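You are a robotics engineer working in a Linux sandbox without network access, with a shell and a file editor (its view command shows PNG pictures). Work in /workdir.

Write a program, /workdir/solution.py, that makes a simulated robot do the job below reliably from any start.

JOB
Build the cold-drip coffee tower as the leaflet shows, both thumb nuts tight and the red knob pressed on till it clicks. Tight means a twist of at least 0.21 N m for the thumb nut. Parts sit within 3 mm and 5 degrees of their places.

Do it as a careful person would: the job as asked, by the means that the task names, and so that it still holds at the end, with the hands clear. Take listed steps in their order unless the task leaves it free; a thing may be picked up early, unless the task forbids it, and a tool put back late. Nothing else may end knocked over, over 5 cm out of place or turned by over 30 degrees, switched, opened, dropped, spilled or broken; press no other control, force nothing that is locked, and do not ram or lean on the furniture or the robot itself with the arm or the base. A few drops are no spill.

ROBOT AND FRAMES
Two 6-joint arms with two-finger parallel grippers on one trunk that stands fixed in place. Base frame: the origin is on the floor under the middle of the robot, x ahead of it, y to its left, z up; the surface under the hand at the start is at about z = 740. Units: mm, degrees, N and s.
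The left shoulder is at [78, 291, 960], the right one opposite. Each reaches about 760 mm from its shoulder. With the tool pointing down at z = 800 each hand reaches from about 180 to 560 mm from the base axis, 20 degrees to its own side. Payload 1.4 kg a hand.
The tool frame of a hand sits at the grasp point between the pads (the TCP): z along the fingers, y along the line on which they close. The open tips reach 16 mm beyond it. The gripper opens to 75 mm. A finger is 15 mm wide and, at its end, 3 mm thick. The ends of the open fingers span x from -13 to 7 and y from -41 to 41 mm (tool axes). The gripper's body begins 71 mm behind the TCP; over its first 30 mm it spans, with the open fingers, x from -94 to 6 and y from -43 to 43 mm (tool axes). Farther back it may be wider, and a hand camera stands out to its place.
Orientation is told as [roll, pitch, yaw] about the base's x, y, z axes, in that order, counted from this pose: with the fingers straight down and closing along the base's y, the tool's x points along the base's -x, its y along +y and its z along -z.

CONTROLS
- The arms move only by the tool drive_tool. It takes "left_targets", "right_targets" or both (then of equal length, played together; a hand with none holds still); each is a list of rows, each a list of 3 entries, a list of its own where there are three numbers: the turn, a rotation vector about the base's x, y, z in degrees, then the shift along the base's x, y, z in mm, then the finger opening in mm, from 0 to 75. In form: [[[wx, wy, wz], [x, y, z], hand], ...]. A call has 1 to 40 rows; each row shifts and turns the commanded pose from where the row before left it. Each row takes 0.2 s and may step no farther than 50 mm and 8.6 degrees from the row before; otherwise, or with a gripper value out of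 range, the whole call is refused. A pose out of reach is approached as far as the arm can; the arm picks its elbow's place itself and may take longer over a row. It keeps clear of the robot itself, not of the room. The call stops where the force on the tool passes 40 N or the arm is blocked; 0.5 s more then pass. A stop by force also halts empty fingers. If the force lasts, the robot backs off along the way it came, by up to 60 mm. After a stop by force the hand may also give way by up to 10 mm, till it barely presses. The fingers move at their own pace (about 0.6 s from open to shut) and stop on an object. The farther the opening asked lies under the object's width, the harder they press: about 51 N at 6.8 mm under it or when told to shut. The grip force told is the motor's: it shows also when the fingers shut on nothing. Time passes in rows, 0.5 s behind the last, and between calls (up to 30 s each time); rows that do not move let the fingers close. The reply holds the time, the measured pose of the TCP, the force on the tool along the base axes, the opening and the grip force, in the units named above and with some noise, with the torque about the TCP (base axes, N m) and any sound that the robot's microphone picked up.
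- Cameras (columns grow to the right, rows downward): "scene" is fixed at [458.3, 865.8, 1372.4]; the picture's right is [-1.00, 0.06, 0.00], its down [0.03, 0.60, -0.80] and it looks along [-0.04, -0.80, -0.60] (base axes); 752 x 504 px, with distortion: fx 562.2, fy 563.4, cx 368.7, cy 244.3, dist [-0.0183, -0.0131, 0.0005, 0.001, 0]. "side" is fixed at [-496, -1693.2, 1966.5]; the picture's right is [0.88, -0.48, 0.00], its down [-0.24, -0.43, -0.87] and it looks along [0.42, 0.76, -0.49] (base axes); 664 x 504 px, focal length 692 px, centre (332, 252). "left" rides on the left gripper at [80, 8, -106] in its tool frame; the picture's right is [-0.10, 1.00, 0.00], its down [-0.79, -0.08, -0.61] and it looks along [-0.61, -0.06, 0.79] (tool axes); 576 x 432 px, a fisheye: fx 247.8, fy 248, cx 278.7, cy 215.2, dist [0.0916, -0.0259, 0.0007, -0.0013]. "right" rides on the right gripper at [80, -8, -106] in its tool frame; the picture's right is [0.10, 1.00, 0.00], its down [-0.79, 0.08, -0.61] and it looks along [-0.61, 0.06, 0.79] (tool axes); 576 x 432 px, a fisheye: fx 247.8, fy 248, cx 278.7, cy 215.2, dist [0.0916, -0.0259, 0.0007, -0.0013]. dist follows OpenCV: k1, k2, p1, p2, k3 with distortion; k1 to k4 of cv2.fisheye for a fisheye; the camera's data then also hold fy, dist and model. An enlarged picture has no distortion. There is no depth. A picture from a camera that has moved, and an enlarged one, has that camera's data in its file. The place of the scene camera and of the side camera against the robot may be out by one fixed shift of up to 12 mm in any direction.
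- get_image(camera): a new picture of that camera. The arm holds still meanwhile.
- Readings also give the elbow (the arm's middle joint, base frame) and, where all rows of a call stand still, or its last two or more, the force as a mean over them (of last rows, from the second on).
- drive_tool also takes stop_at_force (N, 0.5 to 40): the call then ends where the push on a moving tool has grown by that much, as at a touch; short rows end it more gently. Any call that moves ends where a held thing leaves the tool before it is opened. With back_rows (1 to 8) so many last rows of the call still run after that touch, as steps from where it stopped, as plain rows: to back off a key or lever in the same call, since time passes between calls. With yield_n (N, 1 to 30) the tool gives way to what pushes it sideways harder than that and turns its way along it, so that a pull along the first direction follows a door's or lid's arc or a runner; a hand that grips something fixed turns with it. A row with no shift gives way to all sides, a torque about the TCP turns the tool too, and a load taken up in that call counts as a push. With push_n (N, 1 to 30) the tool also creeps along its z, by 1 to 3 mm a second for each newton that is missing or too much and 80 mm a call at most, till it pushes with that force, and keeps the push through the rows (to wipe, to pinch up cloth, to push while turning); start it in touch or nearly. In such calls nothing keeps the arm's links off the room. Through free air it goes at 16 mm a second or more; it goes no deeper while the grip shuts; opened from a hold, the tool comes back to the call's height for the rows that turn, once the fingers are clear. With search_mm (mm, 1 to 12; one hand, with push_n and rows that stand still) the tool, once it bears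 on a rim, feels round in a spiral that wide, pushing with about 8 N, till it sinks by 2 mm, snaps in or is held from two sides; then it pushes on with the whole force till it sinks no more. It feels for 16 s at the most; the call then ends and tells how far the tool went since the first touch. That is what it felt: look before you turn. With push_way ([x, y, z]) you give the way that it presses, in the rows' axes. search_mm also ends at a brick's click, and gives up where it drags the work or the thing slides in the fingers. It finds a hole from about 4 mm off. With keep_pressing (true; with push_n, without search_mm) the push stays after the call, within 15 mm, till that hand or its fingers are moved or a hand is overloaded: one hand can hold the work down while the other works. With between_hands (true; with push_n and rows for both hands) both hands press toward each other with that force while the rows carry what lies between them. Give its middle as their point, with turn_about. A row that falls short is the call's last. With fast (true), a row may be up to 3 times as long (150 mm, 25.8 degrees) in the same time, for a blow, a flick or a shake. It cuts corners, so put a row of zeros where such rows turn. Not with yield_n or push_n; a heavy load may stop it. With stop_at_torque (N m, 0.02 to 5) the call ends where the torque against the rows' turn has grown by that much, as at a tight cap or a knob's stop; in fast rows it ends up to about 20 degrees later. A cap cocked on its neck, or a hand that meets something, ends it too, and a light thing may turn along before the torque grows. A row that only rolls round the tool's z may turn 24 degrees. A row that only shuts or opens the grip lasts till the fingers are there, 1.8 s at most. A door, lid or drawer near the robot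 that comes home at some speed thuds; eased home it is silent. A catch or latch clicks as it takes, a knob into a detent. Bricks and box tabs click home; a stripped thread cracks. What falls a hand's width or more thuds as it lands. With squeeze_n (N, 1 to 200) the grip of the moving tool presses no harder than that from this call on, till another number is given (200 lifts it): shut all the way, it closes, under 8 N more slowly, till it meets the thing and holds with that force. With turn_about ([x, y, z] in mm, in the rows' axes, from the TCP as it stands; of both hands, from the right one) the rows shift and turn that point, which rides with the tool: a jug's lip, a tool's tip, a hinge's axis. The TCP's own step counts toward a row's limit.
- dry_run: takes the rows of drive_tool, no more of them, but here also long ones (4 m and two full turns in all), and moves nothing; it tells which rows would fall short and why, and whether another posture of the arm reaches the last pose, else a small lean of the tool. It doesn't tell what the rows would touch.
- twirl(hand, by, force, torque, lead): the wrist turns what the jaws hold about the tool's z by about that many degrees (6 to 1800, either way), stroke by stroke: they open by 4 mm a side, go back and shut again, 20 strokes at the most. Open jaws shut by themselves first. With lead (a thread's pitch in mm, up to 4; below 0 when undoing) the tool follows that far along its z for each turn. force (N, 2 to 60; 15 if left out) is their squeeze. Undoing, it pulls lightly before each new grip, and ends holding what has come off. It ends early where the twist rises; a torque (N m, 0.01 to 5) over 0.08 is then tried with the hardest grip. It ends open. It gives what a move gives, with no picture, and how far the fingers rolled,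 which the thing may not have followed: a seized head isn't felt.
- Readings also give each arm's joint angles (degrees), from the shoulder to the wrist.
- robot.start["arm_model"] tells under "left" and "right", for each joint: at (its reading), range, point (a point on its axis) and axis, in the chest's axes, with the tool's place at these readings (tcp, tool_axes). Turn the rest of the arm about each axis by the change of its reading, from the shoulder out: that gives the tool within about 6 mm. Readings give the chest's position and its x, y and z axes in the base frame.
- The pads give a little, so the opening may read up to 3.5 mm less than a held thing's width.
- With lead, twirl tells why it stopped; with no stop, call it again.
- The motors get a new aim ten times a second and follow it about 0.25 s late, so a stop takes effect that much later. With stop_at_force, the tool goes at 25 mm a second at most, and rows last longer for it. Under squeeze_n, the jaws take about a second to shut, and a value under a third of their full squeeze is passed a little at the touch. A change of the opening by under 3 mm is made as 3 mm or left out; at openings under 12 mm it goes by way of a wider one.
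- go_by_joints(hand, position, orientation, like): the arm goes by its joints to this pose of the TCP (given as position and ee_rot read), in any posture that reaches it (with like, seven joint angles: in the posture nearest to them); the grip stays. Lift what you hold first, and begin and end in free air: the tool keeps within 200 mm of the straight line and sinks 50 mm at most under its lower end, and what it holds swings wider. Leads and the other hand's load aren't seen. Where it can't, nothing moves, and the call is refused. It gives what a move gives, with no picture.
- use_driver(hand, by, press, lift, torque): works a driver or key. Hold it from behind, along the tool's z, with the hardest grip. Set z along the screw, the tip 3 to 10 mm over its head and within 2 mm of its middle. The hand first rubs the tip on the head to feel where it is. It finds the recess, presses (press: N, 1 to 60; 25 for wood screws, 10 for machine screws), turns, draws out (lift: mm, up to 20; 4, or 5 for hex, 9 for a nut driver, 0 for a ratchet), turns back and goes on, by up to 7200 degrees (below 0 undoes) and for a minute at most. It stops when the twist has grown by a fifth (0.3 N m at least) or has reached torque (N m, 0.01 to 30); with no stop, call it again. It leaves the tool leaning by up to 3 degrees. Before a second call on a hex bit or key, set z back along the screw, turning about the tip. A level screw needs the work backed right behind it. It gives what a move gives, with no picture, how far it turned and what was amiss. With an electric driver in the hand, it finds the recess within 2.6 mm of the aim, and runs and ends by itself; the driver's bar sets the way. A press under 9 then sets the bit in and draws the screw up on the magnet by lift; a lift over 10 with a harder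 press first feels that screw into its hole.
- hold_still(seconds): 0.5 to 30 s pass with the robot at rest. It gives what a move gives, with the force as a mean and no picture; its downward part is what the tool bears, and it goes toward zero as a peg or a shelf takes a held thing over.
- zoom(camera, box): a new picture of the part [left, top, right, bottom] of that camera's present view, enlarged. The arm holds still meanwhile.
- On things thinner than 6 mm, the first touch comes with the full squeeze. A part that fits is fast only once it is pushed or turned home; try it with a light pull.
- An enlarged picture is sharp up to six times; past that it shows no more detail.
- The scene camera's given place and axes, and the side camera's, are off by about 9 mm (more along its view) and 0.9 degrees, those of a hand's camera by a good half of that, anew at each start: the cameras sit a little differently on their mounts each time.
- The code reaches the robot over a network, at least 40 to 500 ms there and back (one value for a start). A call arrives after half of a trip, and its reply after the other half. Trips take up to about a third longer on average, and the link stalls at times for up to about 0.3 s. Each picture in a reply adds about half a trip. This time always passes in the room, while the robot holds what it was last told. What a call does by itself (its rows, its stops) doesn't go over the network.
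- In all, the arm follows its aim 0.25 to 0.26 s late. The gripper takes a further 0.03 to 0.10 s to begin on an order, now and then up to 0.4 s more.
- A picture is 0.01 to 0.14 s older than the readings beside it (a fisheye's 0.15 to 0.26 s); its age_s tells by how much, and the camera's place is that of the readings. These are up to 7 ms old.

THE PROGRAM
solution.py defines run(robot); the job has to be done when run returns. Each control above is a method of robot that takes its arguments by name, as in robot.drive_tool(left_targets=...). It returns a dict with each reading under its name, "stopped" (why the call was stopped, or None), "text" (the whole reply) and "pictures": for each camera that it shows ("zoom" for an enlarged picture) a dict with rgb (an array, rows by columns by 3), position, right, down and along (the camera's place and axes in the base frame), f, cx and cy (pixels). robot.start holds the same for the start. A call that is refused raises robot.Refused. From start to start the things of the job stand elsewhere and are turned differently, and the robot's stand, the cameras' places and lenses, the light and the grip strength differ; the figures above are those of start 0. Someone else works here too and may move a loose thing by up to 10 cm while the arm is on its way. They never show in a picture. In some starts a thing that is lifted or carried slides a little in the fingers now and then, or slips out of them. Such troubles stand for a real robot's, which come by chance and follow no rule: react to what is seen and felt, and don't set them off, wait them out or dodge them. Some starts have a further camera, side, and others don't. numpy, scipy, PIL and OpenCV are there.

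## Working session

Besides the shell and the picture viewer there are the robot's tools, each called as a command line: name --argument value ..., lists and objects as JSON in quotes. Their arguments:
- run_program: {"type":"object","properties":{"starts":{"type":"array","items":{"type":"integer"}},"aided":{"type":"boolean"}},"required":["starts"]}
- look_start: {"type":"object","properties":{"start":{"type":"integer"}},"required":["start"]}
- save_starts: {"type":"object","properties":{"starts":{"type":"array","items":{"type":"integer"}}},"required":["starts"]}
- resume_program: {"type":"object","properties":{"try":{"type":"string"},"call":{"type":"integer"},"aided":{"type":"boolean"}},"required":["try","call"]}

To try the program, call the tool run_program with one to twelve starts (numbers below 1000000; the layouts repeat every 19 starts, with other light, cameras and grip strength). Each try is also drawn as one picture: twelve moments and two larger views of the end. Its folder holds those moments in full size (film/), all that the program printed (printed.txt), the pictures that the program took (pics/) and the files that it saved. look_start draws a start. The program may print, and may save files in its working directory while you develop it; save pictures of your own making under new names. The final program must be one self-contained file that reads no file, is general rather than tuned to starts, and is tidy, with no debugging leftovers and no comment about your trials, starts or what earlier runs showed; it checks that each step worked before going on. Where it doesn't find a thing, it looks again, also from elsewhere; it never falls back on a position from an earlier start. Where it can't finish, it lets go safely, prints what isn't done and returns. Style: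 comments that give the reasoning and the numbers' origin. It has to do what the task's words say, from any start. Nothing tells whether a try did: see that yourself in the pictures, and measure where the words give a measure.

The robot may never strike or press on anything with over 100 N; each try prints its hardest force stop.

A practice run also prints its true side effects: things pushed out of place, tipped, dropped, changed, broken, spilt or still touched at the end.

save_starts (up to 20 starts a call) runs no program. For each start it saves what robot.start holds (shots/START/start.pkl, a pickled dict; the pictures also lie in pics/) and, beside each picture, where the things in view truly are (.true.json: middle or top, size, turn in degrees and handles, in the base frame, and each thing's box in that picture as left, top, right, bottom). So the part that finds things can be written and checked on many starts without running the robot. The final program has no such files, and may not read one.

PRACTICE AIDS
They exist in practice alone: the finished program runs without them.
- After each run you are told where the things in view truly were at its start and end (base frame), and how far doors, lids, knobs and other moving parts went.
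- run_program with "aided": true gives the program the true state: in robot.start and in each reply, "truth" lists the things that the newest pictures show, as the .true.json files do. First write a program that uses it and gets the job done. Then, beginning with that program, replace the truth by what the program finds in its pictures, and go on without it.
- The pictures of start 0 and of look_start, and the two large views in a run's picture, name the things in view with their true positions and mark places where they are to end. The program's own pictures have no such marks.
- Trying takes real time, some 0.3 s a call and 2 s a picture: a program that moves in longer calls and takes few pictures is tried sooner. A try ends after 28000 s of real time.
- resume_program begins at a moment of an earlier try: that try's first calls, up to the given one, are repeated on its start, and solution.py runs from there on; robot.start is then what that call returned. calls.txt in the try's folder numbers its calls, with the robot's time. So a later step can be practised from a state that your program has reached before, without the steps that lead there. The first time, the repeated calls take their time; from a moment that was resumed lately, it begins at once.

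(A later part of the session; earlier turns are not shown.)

```bash
cd /workdir; cat dev/src/60_room.py; cat dev/q28.py
```

```text
# ---------------------------------------------------------------------------
# Keeping clear. The controller guards only the robot itself, so every move is
# checked against the things on the table.
# ---------------------------------------------------------------------------

class Room:
    """What one arm has to keep clear of, as things stand now."""

    def __init__(self, arm, ignore=(), alone=False):
        self.arm, cell = arm, arm.cell
        self.hulls = cell.fixtures
        things = [body for body in cell.things() if body not in ignore and body.parent is not arm]
        balls = [body.balls() for body in things] + [np.array([(0, 0, 0, 0)])]
        if not alone:
            balls.append(cell.other(arm).balls())
        self.balls = np.vstack(balls)

    def clearance(self, T, opening=None, load=None):
        """The least gap between the arm at T and anything else; load gives balls in tool axes."""
        opening = self.arm.opening if opening is None else opening
        links = self.arm.chain.balls(self.arm.chain.angles(T)[0])
        near = carry_balls(inverse(T), np.vstack([self.balls, links[:4]]))
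        near = near[np.linalg.norm(near[:, :3] - (0, 0, -50), axis=1) < 220 + near[:, 3]]
        gaps = [hand_gap(opening, near), ball_gap(links[2:], self.balls)]
        own = hand_balls(opening)
        if load is not None:
            gaps.append(ball_gap(load, near))
            own = np.vstack([own, load])
        own = np.vstack([carry_balls(T, own), links[5:]])
        gaps += [(hull.distance(own[:, :3]) - own[:, 3]).min() for hull in self.hulls]
        return min(*gaps, (own[:, 2] - own[:, 3]).min() - TABLE)

    def rate(self, poses, opening=None, load=None):
        """The least clearance over these poses, or minus infinity if the arm cannot reach one."""
        if any(self.arm.leeway(self.arm.solve(T)) < 4 for T in poses):
            return -np.inf
        return min(self.clearance(T, opening, load) for T in poses)

    def route(self, goal, margin):
        """Joint angles from here to the goal's, found on a road map that is checked only where used."""
        arm = self.arm
        load = arm.held.balls(arm.held.relative()) if arm.held else None
        ends = np.array([arm.angles, goal])
        weight = np.array([6, 5, 5, 4, 3, 2])       # about the mm that a degree of each joint moves the hand

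        def spare(angles):
            """Clearance beyond what is asked, which is less than the margin only near a tight end."""
            away = np.maximum(np.linalg.norm((ends - angles) * weight, axis=1) - 100, 0)
            asked = np.min(tight + 0.2 * away, initial=margin)
            return self.clearance(arm.tool(angles), load=load) - asked

        def free(a, b):
            count = int(np.linalg.norm((b - a) * weight) / (0.8 * margin)) + 2
            return all(spare(angles) > 0 for angles in chance.permutation(np.linspace(a, b, count)))

        tight = np.array([self.clearance(arm.tool(angles), load=load) - 1.5 for angles in ends])
        if tight[1] < -1.5:     # the goal itself touches something
            return None
        chance = arm.cell.chance
        nodes, checked = list(ends), {}
        lifts = [arm.solve(shifted(T, way * length)) for T in map(arm.tool, ends)
                 for way in (np.array([0, 0, 1]), -T[:3, 2]) for length in (40, 90, 160, 230)]
        for count in (0, 0, 60, 200):
            guesses = [ends[0] + chance.random() * (ends[1] - ends[0]) + chance.normal((0, -12, 0, 0, 0, 0), 20)
                       for _ in range(count)] or lifts * bool(checked)
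            nodes += [angles for angles in guesses if arm.leeway(angles) > 4 and spare(angles) > 0]
            cost = cdist(np.array(nodes) * weight, np.array(nodes) * weight) + 40
            for _ in range(80):
                for (i, j), passable in checked.items():
                    cost[i, j] = cost[j, i] = cost[i, j] if passable else np.inf
                length, before = dijkstra(cost, indices=1, return_predecessors=True)
                if np.isinf(length[0]):
                    break
                way = [0]
                while way[-1] != 1:
                    way.append(before[way[-1]])
                for i, j in itertools.pairwise(way):
                    if (i, j) not in checked:
                        checked[i, j] = free(nodes[i], nodes[j])
                    if not checked[i, j]:
                        break
                else:
                    return [nodes[i] for i in way]
        return None


def ball_gap(these, those):
    return (cdist(these[:, :3], those[:, :3]) - these[:, 3:] - those[:, 3]).min(initial=60)


# ---------------------------------------------------------------------------
# The robot as a whole
# ---------------------------------------------------------------------------

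class Cell:
    """The robot with its cameras, and what is known of the things round it."""

    def __init__(self, robot):
        self.robot, self.belief = robot, Belief()
        self.arms = [Arm(self, "left"), Arm(self, "right")]
        self.bounds = self.site = None
        self.sounds, self.chance = [], np.random.default_rng(0)
        self.bodies = {name: Body(self.belief, name) for name in ("leaflet", "rack", "base", *STEPS)}
        # The robot's platform, mast and arm columns, with most of the 20 mm that its controller keeps from them.
        self.fixtures = [Hull(rectangle(-120, 177, -450, 450, 760, 870)), Hull(rectangle(-100, 0, -50, 50, 850, 1600))]
        self.fixtures += [Hull(np.vstack([ring(65, z) for z in (850, 1020)]) + (60, y, 0)) for y in (-300, 300)]

    def other(self, arm):
        return self.arms[arm is self.arms[0]]

    def things(self):
        """The bodies whose place is known."""
        return [body for body in self.bodies.values() if not body.lost]

    def rename(self, body, name):
        """Swap the names of two equal parts."""
        twin = self.bodies[name]
        twin.name, body.name = body.name, name
        self.bodies.update({twin.name: twin, name: body})

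    def tower(self):
        """The base and the parts that are on it."""
        return [body for body in self.things() if body.root() is self.bodies["base"]]

    def on_top(self, points, margin=0):
        """Which points (x, y) lie on this job's part of the work top, by a margin."""
        near, foot, right, left = self.bounds
        x, y = points[..., 0], points[..., 1]
        far = np.where(y > left - 520 + margin, foot + 195, foot)
        return np.min([x - near, far - x, y - right, left - y], axis=0) > margin

    def call(self, control, **arguments):
        try:
            reply = getattr(self.robot, control)(**arguments)
        except self.robot.Refused as refusal:
            raise Trouble(f"{control} was refused: {refusal}") from refusal
        self.sounds.append(str(reply.get("heard", "")))
        return reply

    def drive(self, paths, rest=2, **options):
        """Take arms along lists of read poses. The wrist needs two still rows to come to rest."""
        count = max(map(len, paths.values())) + rest
        for first in range(0, count, 40):
            steps = range(first, min(first + 40, count))
            targets = {arm.side + "_targets": arm.rows([path[min(i, len(path) - 1)] for i in steps])
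                       for arm, path in paths.items()}
            reply = self.call("drive_tool", **targets, **options)
            for arm in self.arms:
                arm.note(reply)
            if reply["stopped"]:
                for arm in paths:
                    arm.trust()
                break
        for arm in self.arms:
            if arm.held and not arm.holds():
                body, arm.held = arm.held, None
                log('SLIP', body.name, body.pose()[:3, 3], arm.width)
                body.lose()
                raise Trouble(f"the {body} slipped out of the fingers")
        return reply

    def travel(self, arm, T, margin=18):
        """Take the arm to T round everything in the way. Returns False if there is no such way.

        The tool trails its aim and cuts corners by about a third of a row, so rows are twice the margin.
        """
        route = Room(arm).route(arm.solve(T), margin)
        if route is None:
            return False
        arm.trust()
        path, last = [arm.aim], arm.chain.tool(route[-1])
        for a, b in itertools.pairwise(route):
            fine = [arm.chain.tool(angles) for angles in np.linspace(a, b, int(np.abs(b - a).max()) + 2)]
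            for here, following in itertools.pairwise(fine):
                # Rows are short near both ends, where things are close and the tool must not swing out.
                pace = np.clip(min(gap(end, following)[0] for end in (path[0], last)) / 100, 0.35, 1)
                if (np.array(gap(path[-1], following)) > (min(36 * pace, 2 * margin), min(7.5, margin / 2))).any():
                    path.append(here)
            path.append(fine[-1])
        reply = self.drive({arm: path[1:]}, rest=3)
        if reply["stopped"]:
            raise Trouble(f"the {arm.side} arm was stopped on its way: {reply['stopped']}")
        return True

    def picture(self, arm, box=None):
        """A new view by the arm's camera: its whole picture, or a part of it enlarged."""
        if box is None:
            picture = self.call("get_image", camera=arm.side)["pictures"][arm.side]
        else:
            picture = self.call("zoom", camera=arm.side, box=box)["pictures"]["zoom"]
        arm.note_pose(camera_pose(picture) @ inverse(arm.camera.rest))
        return View(arm.camera, picture, {each: each.read for each in self.arms})

    def closeup(self, arm, points):
        box = arm.camera.box(points)
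        return self.picture(arm, box) if box else None

    def recall(self, reads):
        """Think of the arms as standing where they did for an earlier view."""
        for arm, read in reads.items():
            arm.note_pose(read)

    def hidden(self, points, eye, owner, but=None, planned=False):
        """Which points something hides from the owner's camera. Solids are swollen, as their places are unsure.

        A view that is only planned keeps well clear of the platform.
        """
        solids = [(body.shape, body.pose(), 0.8) for body in self.things() if body is not but
                  and balls_hide(np.r_[body.middle(), body.shape.extent][None], points, eye).any()]
        solids.append((PLATFORM, np.eye(4), 14 if planned else 2))
        hidden = np.zeros(len(points), bool)
        for arm in self.arms:
            T, foreign = arm.pose(), arm is not owner
            if (foreign or not planned) and balls_hide(np.r_[carry(T, (-20, 0, -80)), 150][None], points, eye).any():
                solids += [(hull, T @ pose((0, y, 0)), 1 + 2 * foreign) for hull, y in hand_solids(arm.width, foreign)]
            if foreign:
                hidden |= balls_hide(arm.chain.balls(arm.chain.angles(T)[0]), points, eye)
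        for solid, T, swell in solids:
            back = inverse(T)
            hidden |= solid.hides(carry(back, points), carry(back, eye), swell)
        return hidden

    def compare(self, view, body, riders=()):
        """Fit the body in the view, as one piece with its riders. Returns None if too little can show there."""
        def seen(mean):
            return inverse(view.camera.pose(mean)) @ body.pose(mean)

        self.recall(view.reads)
        T, owner, eye = seen(self.belief.mean), view.camera.parent, view.camera.pose()[:3, 3]
        nearest = min(np.linalg.norm(carry(T, point)) for point in ((0, 0, 0), (0, 0, body.shape.height)))
        step = np.clip(5 * nearest / view.lens.focal[0], 1, 4)      # points about 5 pixels apart
        edges = []
        for part in (body, *riders):
            points, ways = part.shape.shown(part.pose()).edges(carry(inverse(part.pose()), eye), step)
            rest = inverse(body.pose()) @ part.pose()
            keep = view.lens.shows(carry(T @ rest, points))
            if keep.any() and part is not owner.fingers:
                keep[keep] = ~self.hidden(carry(part.pose(), points[keep]), eye, owner, part)
            edges.append((carry(rest, points), ways @ rest[:3, :3].T, keep))
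        points, ways, keep = map(np.concatenate, zip(*edges))
        if keep.sum() < 15:
            return None
        slopes = self.belief.slopes(seen, np.union1d(view.camera.slots(), body.slots()))
        fit = view.fit(T, slopes @ self.belief.cov @ slopes.T, points[keep], ways[keep])
        return Fit(*fit, slopes, keep.mean(), keep.sum())

    def measure(self, view, body, least=0.6, most=5.0, riders=()):
        """Let the belief take the body's fit in the view, if that is good and credible. Returns its quality, or 0."""
        fit = self.compare(view, body, riders) if view else None
        if fit is None or fit.quality < least or fit.surprise > most:
            return 0
        self.belief.update(fit.slopes, fit.information, fit.pull)
        return fit.quality

    def remeasure(self, view, body, doubts, least, riders=()):
        """Measure a thing that may be well off its place, under one doubt after another. Returns whether it was seen.

        A true fit mostly has a quality over 0.75, so the search goes on till then, and the best fit is kept.
        A wide search also finds false fits more easily, so each further doubt has to earn 0.05 more.
        """
        belief = self.belief
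        start = belief.mean.copy()
        best = (least, start, belief.cov.copy())
        for level, doubt in enumerate(doubts):
            doubt()
            wide = belief.cov.copy()
            quality = self.measure(view, body, 0.3, riders=riders)
            if quality and level:       # the edges were drawn for the old place, so a second fit is truer
                belief.cov = wide.copy()
                quality = self.measure(view, body, 0.3, riders=riders)
            if quality - 0.05 * level > best[0]:
                best = (quality - 0.05 * level, belief.mean, belief.cov)
            belief.mean, belief.cov = start.copy(), wide
            if quality > 0.75:
                break
        belief.mean, belief.cov = best[1:]
        return best[0] > least


def balls_hide(balls, points, eye):
    way = eye - points
    toward = balls[:, None, :3] - points
    share = np.clip((toward * way).sum(axis=2) / (way * way).sum(axis=1), 0, 1)
    return (np.linalg.norm(toward - share[..., None] * way, axis=2) < balls[:, 3:]).any(axis=0)


from c0 import *
import glob,sys
G['verbose']=0; lib.log=lambda *a:None
def contrast(cell,view,body):
    cell.recall(view.reads)
    T=inverse(view.camera.pose())@body.pose()
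    P=np.array([ring(2.5,z) for z in (3,8,30,45,60,75,90)])
    px=view.lens.pixels(carry(T,P)); b=sample(view.image(),px).mean(axis=2); d=b.min(axis=1)
    return round(float(np.median(d[2:])-d[:2].min()),2), round(float(np.median(b[2:])-d[:2].min()),2)
fs=[f for r in sys.argv[1].split(',') for f in sorted(glob.glob(f'/workdir/runs/{r}*/cp/*.examine'))][::int(sys.argv[2])]
n=0
for f in fs:
    try: cell,tag,(body,views,centre,truth)=resume(None,f)
    except Exception as e: print(f,'bad',e); continue
    if len(views)<2: continue
    v=cell.bodies['valve']; true=body is v
    if not true:
        if not v.lost and np.linalg.norm((v.middle()-centre)[:2])<120: continue
        body.lose()
    it=iter(views); lib.look=lambda *a,**k: next(it)
    def lk(*a,**k):
        w=next(it); cell.recall(w.reads); return w
    lib.look=lk; n+=1
    ok=lib.examine(cell,v,shifted(v.shape.resting(90),(*centre[:2],TABLE)))
    if ok or true: print(f[14:],'TRUE' if true else body.name,ok,v.middle().round(),round(lean_of(v.pose())),[contrast(cell,w,v) for w in views],[t['centre'] for t in truth or [] if t['name']=='valve rod'] if true else '',flush=True)
print(n)
```

```bash
cd /workdir; cat dev/sol_drop2.py; cat dev/sol_run.py; ls runs | tail -40; cat dev/src/75_hands.py
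```

```text
"""practice only: let parts fall near the edges of other things, and recover them"""
import sys,os; sys.path.insert(0,'/workdir/dev')
from hooks import *
import hooks
COUNT=5
def drop(cell,name,rng,wild=False):
    body=cell.bodies[name]
    plan=Planner(cell,body).best(body.pose(),body.pose())
    if plan is None: raise Trouble('no plan')
    take(plan.arm,body,plan.grip,plan.take); arm=plan.arm; room=Room(arm,[body],alone=True)
    others=[o for o in cell.things() if o is not body and o.shape.slab and o.parent is None]
    for _ in range(20000):
        x,y,z,heading,tx,ty=rng.uniform((310,-300,790,-60,-12,-12),(560,350,930,60,12,12))
        if wild: tx,ty=rng.uniform(-130,130,2); z+=40
        if wild and np.hypot(tx,ty)<60: continue
        d=min(o.distance(np.array([x,y])) for o in others)
        if wild:
            if min(o.distance(np.array([x,y])) for o in cell.things() if o is not body)<35 or not cell.on_top(np.array([x,y]),130): continue
        elif not 0<d<max(body.shape.radius*.8,20) and not (body.shape.slab and 0<d<50): continue
        T=arm.placing(upright(x,y,yaw_of(body.pose()),z),arm.bearing(np.array([x,y]))+heading); T=pose((x,y,z),rot((tx,ty,0)))@pose((-x,-y,-z))@T
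        if arm.leeway(arm.solve(T))>8 and cell.on_top(np.array([x,y]),50) and room.clearance(T,75,body.balls(body.relative()))>15: break
    else: raise Trouble('no drop place')
    bring(arm,T); log('dropping',name,body.middle(),lean_of(body.pose()),d)
    arm.held=None; arm.jaws(min(75,arm.grip.width+12)); body.lose(); cell.call('hold_still',seconds=2)
_ex=lib.examine
def examine(cell,body,T):
    G['ex']=G.get('ex',0)+1
    if G['ex']>7: raise Trouble('test limit')
    return _ex(cell,body,T)
lib.examine=examine
_seek=lib.seek
def seek(cell,body):
    G['ex']=0; return _seek(cell,body)
lib.seek=seek
def run(robot):
    start=int(os.getcwd().split('start')[-1]); rng=np.random.default_rng(start)
    def job(robot):
        cell=Cell(robot); survey(cell); G['verbose']=1
        cell.site=cell.bodies['base'].pose()
        wild=start>=200
        for name in rng.permutation(['lid','disc','collar','mesh','carafe','knob','nut 1'] if wild else [n for n in STEPS if n!='valve'])[:COUNT]:
            name=str(name)
            try: drop(cell,name,rng,wild)
            except Trouble as e:
                lib.log('TROUBLE',name,'drop',e)
                if not cell.bodies[name].lost and not any(a.held for a in cell.arms): continue
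            for i in range(2):
                checkpoint(cell,name)
                try:
                    tidy(cell,name); b=cell.bodies[name]
                    if lean_of(b.pose())>4 or b.pose()[2,3]>TABLE+5:
                        if not relocate(cell,b): make_room(cell,b); raise Trouble('room made')
                    lib.log('DONE',name,cell.bodies[name].middle()); break
                except Trouble as e: lib.log('TROUBLE',name,e)
            else:
                lib.log('TROUBLE',name,'GIVEN UP')
                if any(a.held for a in cell.arms): return
                for b in cell.bodies.values():
                    if b.lost: b.put(None,upright(900,900),ON_TABLE)
                    elif b.fallen(): b.fallen=bool; return
    lib.run=job
    dev_run(robot,raw=False)
import sys; sys.path.insert(0,'/workdir/dev')
from hooks import *
def run(robot):
    dev_run(robot,raw=True)
047_start70
047_start71
047_start72
047_start73
047_start74
047_start75
048_start205
048_start206
048_start207
048_start208
048_start209
048_start210
048_start76
048_start77
048_start78
048_start79
049_start207
050_start89
050_start90
050_start91
050_start92
050_start93
050_start94
050_start95
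050_start96
050_start97
050_start98
051_start98
052_start98
053_start98
054_start1010
054_start1011
054_start1012
054_start1013
054_start1014
054_start1015
054_start1016
054_start1017
054_start1018
054_start1019
# ---------------------------------------------------------------------------
# Taking and setting down
# ---------------------------------------------------------------------------

SQUEEZE = 40    # N; ample for parts of 100 g at most
HARDEST = 200   # lifts the limit on the squeeze
GUARD = 14      # N; a careful move ends at this push, which is just over the joints' friction


def grasp(arm, body, grip, hold, way):
    """Close in on a part and grip it. hold is the tool's pose in the part's axes, and way leads there from the hand."""
    def off(distance):
        return shifted(body.pose() @ hold, -distance * unit(way))

    def give_up(reason):
        arm.jaws(gaping(grip))
        arm.trust()
        arm.go(start)
        if not isinstance(body.parent, Arm):
            body.lose()
        raise Trouble(reason)

    start, planned = arm.pose(), body.pose()
    arm.jaws(gaping(grip))
    if not confirm(arm, body):
        give_up(f"the {body} is not where it was")
    if gap(planned, body.pose())[0] > 20:
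        raise Trouble(f"the {body} has been moved")
    arm.settle(off(np.linalg.norm(way)), within=3)
    arm.trust()
    stopped = arm.go(off(8), stop_at_force=GUARD)["stopped"]
    # A free hand droops by a centimetre and then settles within 5 mm. One that stays farther off rests on something.
    if stopped or not confirm(arm, body, 1) or gap(arm.pose(), off(8))[0] > 20 or arm.settle(off(8)) > 7:
        give_up(f"the fingers did not get round the {body}")
    for _ in range(3):
        miss = off(0)[:3, 3] - arm.pose()[:3, 3]
        log('take miss', miss)
        if np.linalg.norm(miss) < 1.2:
            break
        arm.nudge(miss)
    slip = twist_between(arm.pose(), off(0))
    arm.grip = grip
    arm.jaws(0, squeeze_n=SQUEEZE)
    log('closed', arm.width, slip)
    if not arm.holds():
        give_up(f"the fingers did not close well on the {body}")
    # The jaws centre the part and square it, so only the error in the plane of the pads remains.
    arm.held = body
    body.put(arm, nudged(np.eye(4), slip * (1, 0, 1, 0, 1, 0)) @ inverse(hold), [0.25, 0.25, 0.25, 0.4, 0.4, 0.4])
    body.doubt_grip(1, 1.5)


def take(arm, body, grip, heading, footing=None):
    """Grip a part from above and lift it clear. A grip that is meant for a fallen part goes by a footing."""
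    T, lift = grip.tool(body.pose() if footing is None else footing, heading), lift_of(body, grip)
    hold = inverse(body.pose()) @ T
    arm.opening = min(arm.opening, gaping(grip))        # the room at the part was rated for no wider a hand
    bring(arm, grip.lifted(T, lift), T)
    grasp(arm, body, grip, hold, (T - grip.lifted(T, lift))[:3, 3])
    arm.trust()
    arm.go(grip.lifted(arm.pose(), lift), step=10)


def check_grip(arm):
    """Measure how the carried part now lies in the fingers."""
    if not measure_held(arm.cell.closeup(arm, arm.held.bounds(15)), arm.held, 3):
        raise Trouble(f"the {arm.held} is not as it should be in the fingers")


def release(arm, parent, rest, sigma, rise):
    """Open by a little, leave the part at this rest, and lift the hand off the way it came down."""
    body, arm.held = arm.held, None
    arm.jaws(min(OPEN, arm.grip.width + (4 if body.kind == "carafe" else 7)))      # the rods leave little room
    body.put(parent, rest, sigma)
    arm.trust()
    arm.go(arm.grip.lifted(arm.pose(), rise), step=10, rest=0)


def set_down(arm, goal, heading):
    """Stand the held part on the table."""
    body, lift = arm.held, lift_of(arm.held, arm.grip)

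    def over(height):
        return arm.grip.lifted(arm.placing(goal, heading), height)

    bring(arm, over(lift), over(0))
    measure_held(arm.cell.closeup(arm, body.bounds(15)), body, 3)
    arm.settle(over(lift), within=3)
    arm.trust()
    if not arm.go(over(8), step=12, stop_at_force=GUARD)["stopped"]:
        arm.settle(over(8))
        arm.nudge((0, 0, -11), stop_at_force=6)
    log('set down at', body.pose()[:3, 3], lean_of(body.pose()))
    T = body.pose()
    release(arm, None, upright(*T[:2, 3], yaw_of(T)), ON_TABLE * 2, lift)
    if not confirm(arm, body):
        body.lose()
        raise Trouble(f"the {body} does not stand where it was put")


def put_aside(arm):
    """Stand the held part on a free spot, where it can be gripped afresh."""
    body, grip = arm.held, arm.grip
    room = Room(arm, [body], alone=True)
    for goal in free_spots(arm.cell, body, (420, arm.sign * 120), ()):
        heading = stance(room, grip, goal, lift_of(body, grip), gaping(grip))[1]
        if heading is not None:
            return set_down(arm, goal, heading)
    raise Trouble(f"there is no room to put the {body} down")


def lay_down(arm):
    """Put a fallen part down as it was taken, but on a free spot, where there is room for a better hold."""
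    body, grip = arm.held, arm.grip._replace(turn=None)
    room = Room(arm, [body], alone=True)
    for spot in free_spots(arm.cell, body, (420, arm.sign * 120), ()):
        heading = stance(room, grip, spot, 60, gaping(grip))[1]
        if heading is not None:
            T = grip.tool(spot, heading)
            balls = body.balls(T @ body.relative())
            if ball_gap(balls, room.balls) > 15:
                T = raised(T, max(TABLE - min(balls[:, 2] - balls[:, 3]), 0))       # it may have slid in the fingers
                bring(arm, raised(T, 60), T)
                arm.settle(raised(T, 60), within=3)
                arm.trust()
                arm.go(raised(T, 2), step=10, stop_at_force=6)
                release(arm, None, body.pose(), ON_TABLE, 60)
                return body.lose()


def hand_over(giver):
    """Pass the held part to the other hand, which takes it by a usual grip."""
    cell, body, taker = giver.cell, giver.held, giver.cell.other(giver)
    park(taker)
    check_grip(giver)
    if (found := meeting(giver)) is None:
        lay_down(giver)
        raise Trouble(f"the hands find no way to pass the {body}")
    T, grip, hold = found
    log('meeting', T[:3, 3], giver.solve(T), grip, taker.solve(T @ body.relative() @ hold))
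    bring(giver, T)
    check_grip(giver)
    taker.jaws(gaping(grip))
    taking = body.pose() @ hold
    if not any(cell.travel(taker, taking @ STANDOFF, margin) for margin in (18, 8)):
        raise Trouble(f"the {taker.side} arm finds no way")
    grasp(taker, body, grip, hold, (taking - taking @ STANDOFF)[:3, 3])
    giver.held = None
    giver.jaws(min(OPEN, giver.grip.width + 8))
    giver.trust()
    giver.go(giver.pose() @ STANDOFF, step=8)
    check_grip(taker)


def pick_up(cell, body):
    """Stand a fallen part up by a usual grip, or take it as it lies, so that the other hand can get such a grip.

    A hold nearer to one end leaves more room for the other hand. Where something is in the way, the hand rolls aside.
    """
    if relocate(cell, body):
        return
    T, waist = body.pose(), body.shape.waist
    for roll in (0, 18, -18, 35, -35):
        choices = []
        for share in (0, 0.25, -0.25):
            options, along = [], share * (waist.z1 - waist.z0)
            footing = nudged(T, (0, 0, along, 0, 0, roll)) @ inverse(T) @ body.footing()
            for arm, grip in itertools.product(cell.arms, fallen_grips(body)):
                room = Room(arm, [body], alone=True)
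                for heading in grip.headings(footing):
                    score, _ = stance(room, grip, footing, lift_of(body, grip), gaping(grip), [heading])
                    options += [(score - 4 * abs(share), arm, grip, heading)] * bool(np.isfinite(score))
            for score, arm, grip, heading in sorted(options, key=lambda option: -option[0])[:8]:
                for margin, _, _ in second_holds(grip, inverse(grip.tool(footing, heading)) @ T, body)[:1]:
                    log('option', roll, share, arm.side, grip.tilt, heading, round(score, 1), round(margin, 1))
                    choices.append((score + 1.5 * margin, arm, body, grip, heading, footing))
        if choices:
            log('pick up', body.name, roll, max(choices, key=lambda choice: choice[0])[3:5])
            return take(*max(choices, key=lambda choice: choice[0])[1:])
    make_room(cell, body)


def relocate(cell, body, avoid=(), finish=None):
    """Move a part to a free spot. Returns False if there is no way to."""
    plan, goal = fetch_plan(Planner(cell, body), avoid, finish)
    if plan is None:
        return False
    log('relocate', body.name, body.pose()[:2, 3], goal[:2, 3], yaw_of(goal), plan.score, plan.arm.side, plan[2:])
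    take(plan.arm, body, plan.grip, plan.take)
    set_down(plan.arm, goal, plan.give)
    return True


def make_room(cell, body):
    """For a part that no hand can get at: move a loose one from beside it, the nearest that can be moved."""
    points = body.balls()[:, :2]
    loose = [other for other in cell.things() if other.name in STEPS and other.kind != "valve"
             and other is not body and other not in cell.tower() and not other.fallen()]
    gaps = {other: other.distance(points).min() for other in loose}
    around = [upright(*body.middle()[:2], yaw) for yaw in (0, 60, 120)]     # keeps 100 mm round it free
    if not any(relocate(cell, other, around) for other in sorted(loose, key=gaps.get) if gaps[other] < 70):
        raise Trouble(f"the {body} is out of reach")


# ---------------------------------------------------------------------------
# Bringing the base to its site
# ---------------------------------------------------------------------------

def at_site(cell):
    T = cell.bodies["base"].pose()
    return (np.abs(T[:2, 3] - cell.site[:2, 3]) < 12).all() and abs(wrapped(yaw_of(T) - yaw_of(cell.site), 180)) < 6


def skim(cell, holds):
    """Carry the gripped base along these tool poses, 6 mm over the top so that it cannot fall, and stand it down.

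    Its weight bends the soft wrists, which would swing the slab by up to 30 mm. So the aims lead
    by what the readings show to be missing, till the top takes the weight again.
    """
    ways, leads = {}, {arm: 0 for arm in cell.arms}
    for arm, poses in holds.items():
        arm.trust()
        offset = arm.angles - arm.solve(poses[0])       # how the grip differs from the plan; it fades on the way
        ways[arm] = np.array([arm.solve(raised(T, 6)) for T in poses]) + np.linspace(offset, 0, len(poses))
    for _ in range(4):
        cell.drive({arm: between(arm.aim, arm.chain.tool(way[0] + leads[arm]), 5, 3) for arm, way in ways.items()})
        leads = {arm: leads[arm] + way[0] - arm.angles for arm, way in ways.items()}
        log('lead', [(twist_between(arm.chain.tool(way[0]), arm.read), arm.force) for arm, way in ways.items()])
    cell.drive({arm: [arm.chain.tool(angles + leads[arm]) for angles in way] for arm, way in ways.items()})
    log('carried', leads.values(), [twist_between(arm.chain.tool(way[-1]), arm.read) for arm, way in ways.items()])
    cell.drive({arm: arm.line(poses[-1], 3) for arm, poses in holds.items()})
    log('stood', [twist_between(poses[-1], arm.pose()) for arm, poses in holds.items()])


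def move_base(cell):
    """Clear the base's way, take it by both rods and carry it to its site."""
    base = cell.bodies["base"]
    while (found := base_way(cell))[1]:
        way, parts = found
        if not any(relocate(cell, body, way) for body in sorted(parts, key=lambda body: -body.shape.height)):
            make_room(cell, parts[0])
    holds = rod_holds(cell, found[0])
    if holds is None:
        raise Trouble("the base is out of reach")

    def both(poses, **options):
        for arm in cell.arms:
            arm.trust()
        return cell.drive({arm: [arm.chain.tool(arm.solve(T)) for T in poses(arm)] for arm in cell.arms}, **options)

    def behind(T):
        """30 mm back from the rod, level."""
        return shifted(T, -30 * unit(T[:3, 2] * (1, 1, 0)))

    def confirm_base(doubt):
        if not any([confirm(arm, base, doubt) for arm in cell.arms]):
            base.lose()
            raise Trouble("the base is not where it was")

    planned = base.pose()
    for arm in cell.arms:
        arm.opening = 34
        bring(arm, behind(holds[arm][0]))
    confirm_base(3)
    if gap(planned, base.pose())[0] > 15:
        raise Trouble("the base has been moved")
    change = base.pose() @ inverse(planned)
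    for _ in range(2):
        both(lambda arm: between(arm.pose(), change @ holds[arm][0], 10, 6))
    for arm in cell.arms:
        cell.measure(cell.closeup(arm, carry(arm.pose(), ring(40, 0))), base)
    change = base.pose() @ inverse(planned)
    for arm in cell.arms:
        arm.settle(change @ holds[arm][0])
        arm.opening = 0
    cell.drive({arm: [arm.aim] for arm in cell.arms}, rest=6, squeeze_n=20)
    log('rods', [arm.width for arm in cell.arms])
    if all(3 < arm.width < 11 for arm in cell.arms):
        skim(cell, holds)
        rods = [carry(arm.pose(), PADS)[:2] for arm in cell.arms]
        x, y = rods[0] - rods[1]
        log('moved', rods, [arm.width for arm in cell.arms])
        base.put(None, upright(*np.mean(rods, axis=0), np.degrees(np.arctan2(y, x))), ON_TABLE * (4, 4, 1, 1, 1, 3))
    for arm in cell.arms:
        arm.opening = 34
    cell.drive({arm: [arm.aim] for arm in cell.arms})
    both(lambda arm: between(arm.pose(), behind(arm.pose()), 10, 6))
    confirm_base(1)
    if not at_site(cell):
        raise Trouble("the base is not at its site")
```

```bash
cd /workdir; cat dev/src/80_tower.py; grep -n "def holds" -A14 dev/src/50_arm.py
```

```text
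# ---------------------------------------------------------------------------
# Putting parts on the tower. The fits leave half a millimetre and the chamfers
# catch one more, so each entry is steered by both hands' cameras.
# ---------------------------------------------------------------------------

def measure_tower(cell, view, but=None):
    """Fit the tower as one piece. A poor fit may be the camera's fault, or the tower may have been shoved."""
    if view is None:
        return False
    base = cell.bodies["base"]
    parts = [body for body in cell.tower() if body.kind not in ("base", "mesh") and body is not but]
    # Bare rods show so few edges that a wide search soon finds a false fit that beats a fair true one.
    if len(parts) < 2 and cell.measure(view, base, 0.5, riders=parts):
        return True
    shifts = ((base, 0), (view.camera.parent, 4), (base, 4), (base, 15))
    return cell.remeasure(view, base, [functools.partial(who.doubt, mm, mm / 2) for who, mm in shifts], 0.5, parts)


class Fitting:
    """The held part on its way down through its gates."""

    DRIVEN = False      # whether the part needs more than its weight to go home
    ENTERED = 4         # mm under a gate at which the part is surely in; a rod's tip tapers over 3

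    def __init__(self, arm, heading):
        self.arm, self.cell, self.body, self.heading = arm, arm.cell, arm.held, heading
        self.step, self.base = STEPS[self.body.name], arm.cell.bodies["base"]
        self.support = self.cell.bodies[self.step.gates[0][0]]
        self.waiting = self.tool(self.step.gates[0][1] + 20)

    def withdraw(self):
        """Lift the hand straight up, to where it waited over the first gate."""
        arm = self.arm
        arm.trust()
        arm.go(raised(arm.pose(), max(self.waiting[2, 3] - arm.pose()[2, 3], 0)), step=10, stop_at_force=GUARD)

    def axis(self, height):
        """The point, at this height over the table, on the axis of what the part is to go on or in."""
        foot = STEPS[self.support.name].foot if self.support is not self.base else 0
        return carry(self.support.pose(), (self.step.x, 0, height - foot))

    def place(self, height):
        """The part's pose with its foot at this height on the axis."""
        return pose(self.axis(height), self.base.pose()[:3, :3])

    def tool(self, height):
        return self.arm.placing(self.place(height), self.heading)

    def foot(self):
        return self.body.pose()[:3, 3]

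    def height(self):
        return (self.foot() - self.axis(0))[2]

    def frame(self, gate, wide=True):
        """Points round the gate and the part over it. A wide frame takes in both rods, as one alone is ambiguous."""
        radius, top = max(self.body.shape.radius + 8, 35), min(self.body.shape.height + 10, 70)
        rods = carry(self.base.pose(), rectangle(-ROD - 10, ROD + 10, -5, 5, min(gate, ROD_TOP) - 25))
        return np.vstack([ring(radius, z) + self.axis(gate) for z in (-25, 5, top)] + [rods] * wide)

    def inspect(self, gate, doubt=0.7):
        """Measure the part against the tower with both cameras."""
        self.base.doubt(0.6, 0.4)
        seen = False
        for arm in (self.cell.other(self.arm), self.arm):
            view = self.cell.closeup(arm, np.vstack([self.frame(gate, arm is not self.arm), self.body.bounds(5)]))
            if measure_tower(self.cell, view):
                if self.support is not self.base:
                    self.cell.measure(view, self.support, most=4)
                seen |= measure_held(view, self.body, 0 if seen else doubt)
        log('inspect', self.foot() - self.axis(gate), 'lean', round(lean_of(self.body.pose()), 1), 'yaw', wrapped(yaw_of(self.body.pose()) - yaw_of(self.base.pose()), 180).round(1))
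        if not seen:
            raise Trouble(f"the {self.body} is not as it should be in the fingers")

    def centre(self, target):
        """Bring the foot to this point. Each small move ends a little off by chance, so it may take a few."""
        for _ in range(5):
            miss = target - self.foot()
            if np.linalg.norm(miss * (1, 1, 0.3)) < 0.5:
                return
            self.arm.nudge(miss * 0.8, self.foot())
            log('centre', self.foot() - target)

    def square(self, gate):
        """Bring the part upright just over the gate, as the cameras see it. A degree moves a shelf's holes by 1 mm."""
        limit = 0.5 if self.body.shape.slab else 1.3
        for count in range(3):
            distance, angle = gap(self.arm.pose(), self.tool(gate + 4))
            if distance < 4 and angle < limit + 0.3 * count:
                break
            self.arm.settle(self.tool(gate + 4), within=min(limit, 1), tries=2)
            self.inspect(gate)

    def enter(self, gate):
        """Take the foot through a gate. A part that lands on the rim is lifted again, never forced.

        The fits may err the same way each time, so further tries sway ever wider on their way down.
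        A shelf has to find two holes at once, so it is also turned to and fro.
        """
        arm, enough = self.arm, min(self.ENTERED, max(2.2, gate - self.step.foot - 2))
        for count in range(8):
            if self.has_slid():
                raise Trouble(f"the {self.body} has slid in the fingers")
            self.square(gate)
            self.centre(self.axis(gate + 2))
            way = self.axis(gate - enough - 3) - self.foot()
            if count or self.body.shape.slab:
                arm.wriggle(way, self.foot(), min(1.5 + 0.3 * count, 3), 3.5 * bool(self.body.shape.slab))
            else:
                arm.nudge(way, self.foot(), stop_at_force=GUARD)
            log('down', self.foot() - self.axis(gate), self.arm.force)
            self.inspect(gate)
            depth = gate - self.height()
            if depth > enough and np.linalg.norm(self.foot() - self.axis(gate - depth)) < 4:
                return
            arm.nudge((0, 0, enough + 7), self.foot())
            self.inspect(gate)
        raise Trouble(f"the {self.body} does not go in")

    def lower(self, height):
        """Go on down what guides the part, to this height.

        It has to be upright before it gets deep, or it jams. A jam bends the soft wrist and tips the tower
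        well before the force shows it. So the hand goes down in stages, and back again if it lags in one.
        """
        arm = self.arm
        for _ in range(3):
            arm.trust()
            levels = np.linspace(self.height(), height, int(abs(self.height() - height) / 5) + 2)[1:]
            path = [arm.chain.tool(arm.solve(self.tool(level))) for level in levels]
            path[:1] = between(arm.aim, path[0], 5, 1.5)
            for first in range(0, len(path), 3):
                start = arm.aim
                stopped = self.cell.drive({arm: path[first:first + 3]}, stop_at_force=GUARD)["stopped"]
                log('lowering', self.foot() - self.axis(0), (arm.read - arm.aim)[:3, 3], arm.force)
                if (stopped or (arm.read - arm.aim)[2, 3] > 7) and self.height() > height + 2.5:
                    self.cell.drive({arm: between(arm.aim, start, 5, 6)})
                    raise Trouble(f"the {self.body} sticks on its way down")
            if self.height() < height + 2.5:
                return

    def busy(self):
        """Poses that the working hand will pass through."""
        return [self.tool(height) for height in np.linspace(self.step.foot, self.step.gates[0][1] + 40, 4)]

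    def post(self, gate, busy):
        """Send the other hand to watch the gate, or else out of the way."""
        other = self.cell.other(self.arm)
        if not watch(other, self.frame(gate, False), busy, self.arm.camera.pose()[:3, 3]):
            log('no observer')
            park(other)

    def pass_gates(self):
        for count, (name, gate) in enumerate(self.step.gates):
            if count:
                self.lower(gate + 6)
            self.support = self.cell.bodies[name]
            self.post(gate, self.busy())
            self.inspect(gate, 2 if count else 4)
            self.enter(gate)

    def has_slid(self):
        """Whether the part has slid so far in the fingers that the hand lacks the room or the reach to bring it home.

        Each press on a rim turns it by a degree. The valve rod cannot be put down, but has ample room round it.
        """
        arm, heights = self.arm, np.linspace(self.step.foot + 4, self.step.gates[0][1] + 12, 8)
        poses, planned = [self.tool(z) for z in heights], [arm.grip.tool(self.place(z), self.heading) for z in heights]
        room = Room(arm, [self.body], alone=True)
        spare, meant = (min(room.clearance(T, arm.grip.width + 6) for T in each) for each in (poses, planned))
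        stuck = spare < min(meant - 3, 0.5) or min(arm.leeway(arm.solve(T)) for T in poses) < 0
        log('slid?', np.round(gap(poses[0], planned[0]), 1), round(spare, 1), round(meant, 1), stuck)
        return self.body.kind != "valve" and (stuck or max(gap(poses[0], planned[0])) > 12)

    def seat(self):
        """Lower the part till it rests."""
        self.lower(self.step.foot + 2)
        for _ in range(3):
            self.arm.nudge(self.axis(self.step.foot - 2) - self.foot(), self.foot(), stop_at_force=6)
            log('seated', self.foot() - self.axis(self.step.foot), self.arm.force)
            if self.height() < self.step.foot + 0.7:
                break

    def rest(self):
        """The part's place on its support."""
        return inverse(self.support.pose()) @ pose(self.axis(self.step.foot), self.support.pose()[:3, :3])

    def let_go(self):
        rise = max(self.step.gates[0][1] + 12 - self.step.foot, lift_of(self.body, self.arm.grip))
        self.base.doubt(0.5, 0.3)
        release(self.arm, self.support, self.rest(), np.full(6, 0.3), rise)

    def find(self):
        """Measure the loose part at its place with an open mind, if need be from a second side.

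        It counts as lost if it is not about there.
        """
        cell, body, other, eye = self.cell, self.body, self.cell.other(self.arm), None
        self.base.doubt(0.6, 0.4)
        for _ in range(2):
            body.put(self.support, self.rest(), [1.5, 1.5, 3, 3, 3, 1])
            watch(other, body.bounds(5), [self.arm.pose()], eye)
            seen, eye = False, other.camera.pose()[:3, 3]
            for arm in (other, self.arm):
                view = cell.closeup(arm, np.vstack([self.frame(self.step.foot, arm is other), body.bounds(5)]))
                seen |= measure_tower(cell, view, but=body) and cell.measure(view, body, least=0.5) > 0
            log('check', seen, twist_between(self.rest(), body.relative()), np.sqrt(np.diag(cell.belief.cov)[body.slot]))
            if seen and self.height() > self.step.foot - 3:     # a lower fit has taken the support for the part
                return True
        body.lose()
        return False

    def in_place(self):
        """The task's 3 mm and 5 degrees. What it sits in centres the part, so only height and lean can be wrong."""
        return self.height() < self.step.foot + 3 and lean_of(self.body.pose()) < 5

    def done(self):
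        return self.find() and self.in_place()

    def regrip(self):
        """Take hold of the part again where it sits on the tower."""
        arm, body = self.arm, self.body
        T, lift = arm.grip.tool(self.place(self.height()), self.heading), lift_of(body, arm.grip)
        arm.jaws(gaping(arm.grip))
        arm.trust()
        arm.go(raised(T, lift), step=10, stop_at_force=GUARD)
        grasp(arm, body, arm.grip, inverse(body.pose()) @ T, (0, 0, -lift))

    def complete(self):
        """Finish the step, with the part held over its first gate or already on the tower."""
        if self.arm.held:
            self.pass_gates()
        elif self.DRIVEN or not self.in_place():
            self.regrip()
        if self.arm.held:
            self.seat()
            self.let_go()
            if not self.done():
                raise Trouble(f"the {self.body} does not sit in its place")
        # A seated part has less play than its measurement has error, and that error would bias all later fits.
        self.body.put(self.support, self.rest(), [0.4, 0.4, 0.3, 0.4, 0.4, 0.4])


class Screwing(Fitting):
    """A thumb nut. The strokes are the program's own, as only it knows where the tool's axis truly is."""

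    DRIVEN = True
    ENTERED = 2.5
    LEAD = 1.25 / 360   # mm per degree of the M8 thread
    START = 219.5       # the nut drops to this height before its thread takes
    FREE = 1950         # degrees that it surely turns freely, of the 2150 from there to the shelf
    LEAN = 2            # mm; twice as much as the fits may have the hand off the rod
    TIGHT = 0.26        # N m; the task's 0.21 and 0.05 for the error of the readings. From 0.3 on the tower may spin.

    def __init__(self, arm, heading):
        super().__init__(arm, heading)
        room = Room(arm, [self.body], alone=True)

        def possible(heading):
            T = self.hand(heading, self.START)
            return arm.leeway(arm.solve(T)) > 1.2 and abs(arm.solve(T)[5]) < 110 and room.clearance(T, 38) > 2

        # A stroke runs clockwise seen from above, over 150 degrees at the most.
        first = last = heading
        for _ in range(30):
            first += 5 * (first - last < 150 and possible(first + 5))
            last -= 5 * (first - last < 150 and possible(last - 5))
        self.first, self.span = first, max(first - last, 30)
        self.turned, self.drag, self.twists = 0, [0.03], [0, 0]
        log('stroke', first, last)

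    def hand(self, heading, height):
        return self.arm.grip.tool(pose(self.axis(height)), heading)

    def sweep(self, start, end, press=(0, 0, 0), rest=3):
        """Turn the hand about the rod between two points of the stroke. Returns whether nothing stopped it."""
        arm, turns = self.arm, np.linspace(start, end, int(abs(end - start) / 7.5) + 2)
        path = [arm.chain.tool(arm.solve(shifted(self.hand(self.first - turn, self.height()), press)))
                for turn in turns]
        reply = self.cell.drive({arm: between(arm.aim, path[0], 5, 6) + path[1:]}, rest)
        log('sweep', start, end, arm.force, arm.twist, arm.width)
        return not reply["stopped"]

    def go_back(self, end, turned):
        """Open at this point of the stroke, having turned so far; return to its beginning and measure the nut."""
        arm, cell = self.arm, self.cell
        height = max(min(self.height(), self.START) - turned * self.LEAD, self.step.foot)
        self.turned += turned
        arm.held = None
        arm.jaws(38)
        self.body.put(self.base, pose((self.step.x, 0, height)), [0.2, 0.2, 0.5, 0.3, 0.3, 0.1])
        arm.trust()
        self.sweep(end, 0)
        self.base.doubt(0.6, 0.4)
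        for each in (cell.other(arm), arm):
            view = cell.closeup(each, self.frame(ROD_TOP, each is not arm))
            if measure_tower(cell, view):
                cell.measure(view, self.body, least=0.5)
        log('nut at', self.body.relative()[:3, 3], self.turned, yaw_of(self.base.pose()))
        arm.settle(self.hand(self.first, self.height()), tries=2)

    def tight(self):
        """One reading of the twist scatters by 0.03 N m, so the two highest count."""
        return np.mean(sorted(self.twists)[-2:]) >= self.TIGHT

    def stroke(self, squeeze, step, patience):
        """Grip and turn by steps, for so many of them once the twist has come up. Returns whether it did."""
        arm, end, twists = self.arm, 0, [0]
        arm.jaws(0, squeeze_n=squeeze)
        if not arm.holds():
            arm.jaws(38)
            self.body.lose()
            raise Trouble("the nut is not on its rod")
        # A pull of 2 N outward puts the tower's weight on its two near feet, and it then spins at half the twist.
        # So the tightening hand leans inward. It also rests longer, till the wrist's own friction has died away.
        inward = unit(self.base.pose()[:3, 3] - self.axis(0))
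        press, rest = (self.LEAN * inward - (0, 0, 2.5), 8) if squeeze == HARDEST else ((0, 0, -1), 3)
        # A twist that falls again means that the pads slip or the tower spins.
        while end < self.span and patience and twists[-1] > max(twists) - 0.1:
            last, end = end, min(end + step, self.span)
            if not self.sweep(last, end, press, rest):
                break
            twists.append(arm.twist - np.median(self.drag))
            if max(twists) < 0.1:
                self.drag.append(arm.twist)
                continue
            patience -= 1
            if squeeze == HARDEST:
                self.twists.append(twists[-1])
                if self.tight():
                    break
        self.go_back(end, end)
        return max(twists) > 0.1

    def seat(self):
        """Run the nut down and tighten it. On the shelf, its twist grows by 0.017 N m per degree."""
        self.arm.nudge((0, 0, min(self.START - 1 - self.height(), 0)), self.foot(), stop_at_force=6)
        self.post(ROD_TOP, [self.hand(self.first - turn, self.START) for turn in np.linspace(0, self.span, 6)])
        self.go_back(self.first - self.heading, 0)
        while self.turned < 1.6 * self.FREE:
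            # Pads that slip on a seated nut soon walk off it, so the steps are short where it may be home.
            near = self.turned + self.span > self.FREE or self.height() - self.span * self.LEAD < self.step.foot + 1
            if self.stroke(SQUEEZE, 20 if near else self.span, 1) and near:
                break
        for _ in range(5):
            self.stroke(HARDEST, 4, 6)
            log('twist', np.round(sorted(self.twists)[-3:], 2), self.body.relative()[2, 3])
            if self.tight():
                return
        raise Trouble("the nut does not come tight")

    def let_go(self):
        self.arm.trust()
        self.arm.go(raised(self.arm.pose(), 30), step=10, rest=0)


class Pressing(Fitting):
    """The knob. It slides onto the valve rod freely but for the last 2 mm."""

    DRIVEN = True
    MOST = 33   # N; push fits need 30 at the most, and a call stops at 40

    def __init__(self, arm, heading):
        super().__init__(arm, heading)
        self.since = len(self.cell.sounds)

    def done(self):
        """The click is the proof. From then on the knob must not be lifted, as the valve rod would come along."""
        return any(word in sound for sound in self.cell.sounds[self.since:] for word in ("snap", "click"))

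    def seat(self):
        arm = self.arm
        self.lower(self.step.foot + 3)
        eased = raised(arm.aim, -2.5)
        for _ in range(30):
            if self.done() or arm.force[2] > self.MOST:
                break
            # The soft arm turns part of a push aside, which could tip the tower, so it gives way to that.
            stopped = arm.nudge((*np.clip(0.4 * arm.force[:2], -1.5, 1.5), -2), self.foot(), rest=3)["stopped"]
            log('press', arm.force, self.height())
            if stopped:
                eased = arm.aim
                break
        self.cell.drive({arm: between(arm.aim, eased, 5, 6)})


def way_onto(cell, name):
    """A step's place on the tower, and how high over it the part has to come in."""
    step = STEPS[name]
    return cell.bodies["base"].pose() @ pose((step.x, 0, step.foot)), step.gates[0][1] + 12 - step.foot


def mount_plan(cell, name):
    """The plan for this step, or None; and a function that plans it from any other start.

    Of two equal parts, the one that is easier to take gets the step's name.
    """
    (goal, rise), options = way_onto(cell, name), []
    for body in cell.things():
        if body.kind == cell.bodies[name].kind and body not in cell.tower():
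            planner = Planner(cell, body)
            plan = planner.best(body.pose(), goal, rise)
            options.append((plan.score if plan else -gap(body.pose(), goal)[0], plan, planner))
    _, plan, planner = max(options, key=lambda option: option[0])
    cell.rename(planner.body, name)
    return plan, lambda start: planner.best(start, goal, rise)


def fetch(cell, name):
    """Get the step's part into a hand that can take it to its place. Returns that arm and its heading there."""
    for arm in cell.arms:
        if arm.held:
            heading = stance(Room(arm, [arm.held], alone=True), arm.grip, *way_onto(cell, name), arm.grip.width + 6)[1]
            if heading is None:
                raise Trouble(f"the {arm.side} arm cannot take the {arm.held} to its place")
            return arm, heading
    for _ in range(4):
        plan, finish = mount_plan(cell, name)
        if plan:
            log('plan', name, round(plan.score, 1), plan.arm.side, plan[2:])
            take(plan.arm, cell.bodies[name], plan.grip, plan.take)
            return plan.arm, plan.give
        if not relocate(cell, cell.bodies[name], finish=finish):
            make_room(cell, cell.bodies[name])
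    raise Trouble(f"no arm can take the {cell.bodies[name]} to its place")


def mount(cell, name):
    """Put a part in its place. One that slips over the tower may well drop onto its place all the same."""
    arm, heading = fetch(cell, name)
    fitting = {"nut": Screwing, "knob": Pressing}.get(arm.held.kind, Fitting)(arm, heading)
    bring(arm, fitting.waiting, *fitting.busy())
    for tries_left in (2, 1, 0):
        try:
            return fitting.complete()
        except Trouble as trouble:
            log('TROUBLE fitting', trouble)
            fitting.withdraw()
            if not tries_left or (arm.held and fitting.has_slid()) or (fitting.body.lost and not fitting.find()):
                raise
            print(f"Going on after a mishap: {trouble}.")


# ---------------------------------------------------------------------------
# The job
# ---------------------------------------------------------------------------

def free_hands(cell):
    """Stand any held part on the table, the right way up. The valve rod cannot stand, so it stays in the hand."""
    for arm in cell.arms:
        if arm.held and arm.grip not in usual_grips(arm.held):
            hand_over(arm)
    for arm in cell.arms:
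        if arm.held and arm.held.kind != "valve":
            put_aside(arm)


def tidy(cell, name):
    """Before a step: find what is lost, right what has fallen, and have the bare base at its site."""
    free_hands(cell)
    for body in cell.bodies.values():
        if body.lost:
            seek(cell, body)
        for tries_left in range(6, -1, -1):
            if body.fallen() and (body.kind != "valve" or name == "valve"):
                if not tries_left:
                    raise Trouble(f"the {body} cannot be stood up")
                pick_up(cell, body)
                free_hands(cell)
    if len(cell.tower()) == 1 and not at_site(cell):
        move_base(cell)


def carry_out(cell, name):
    """Do one step. After a mishap, sort things out and begin it again, unless the same one keeps coming back."""
    mishaps = []
    while True:
        checkpoint(cell, name)  # dev
        try:
            tidy(cell, name)
            return mount(cell, name)
        except Trouble as trouble:
            log('TROUBLE', name, trouble)
            mishaps.append(str(trouble))
            if mishaps.count(str(trouble)) == 4 or len(mishaps) == 12 or cell.bodies[name] in cell.tower():
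                raise
            print(f"Beginning the step again after a mishap: {trouble}.")


def clear_away(arm):
    """Take the hand out of the way. A part that it still holds is put aside, or at least lowered till it touches."""
    with contextlib.suppress(Trouble):
        if arm.held:
            put_aside(arm)
    with contextlib.suppress(Trouble):
        if arm.held:
            drop = arm.held.middle()[2] - TABLE
            arm.trust()
            arm.go(raised(arm.pose(), -drop), step=5, stop_at_force=6)
            release(arm, None, arm.held.pose(), ON_TABLE, drop)
        park(arm)


def run(robot):
    cell, steps = Cell(robot), list(STEPS)
    try:
        survey(cell)
        while steps:
            carry_out(cell, steps[0])
            log('DONE', steps[0])
            steps.pop(0)
    except Trouble as trouble:
        print(f"Stopped: {trouble}. Not done: {', '.join(steps)}.")
    for arm in cell.arms:
        clear_away(arm)
63:    def holds(self):
64-        """Whether the jaws stand at the width of the gripped part; the pads give by up to 3.5 mm."""
65-        return -5 < self.width - self.grip.width < 2.5
66-
67-    def placing(self, place, heading):
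68-        """The tool pose, at this heading, that holds the held part upright at the place. A slab takes its turn too."""
69-        hand = inverse(self.held.relative())
70-        turn = heading - np.degrees(np.arctan2(-hand[0, 1], hand[1, 1]))
71-        if self.held.shape.slab:
72-            turn += wrapped(yaw_of(place) - turn, 180)
73-        return pose(place[:3, 3], rot((0, 0, turn))) @ hand
74-
75-    def solve(self, T):
76-        """The angles, as they would be read, that bring the tool truly to T."""
77-        mean = self.cell.belief.mean
```

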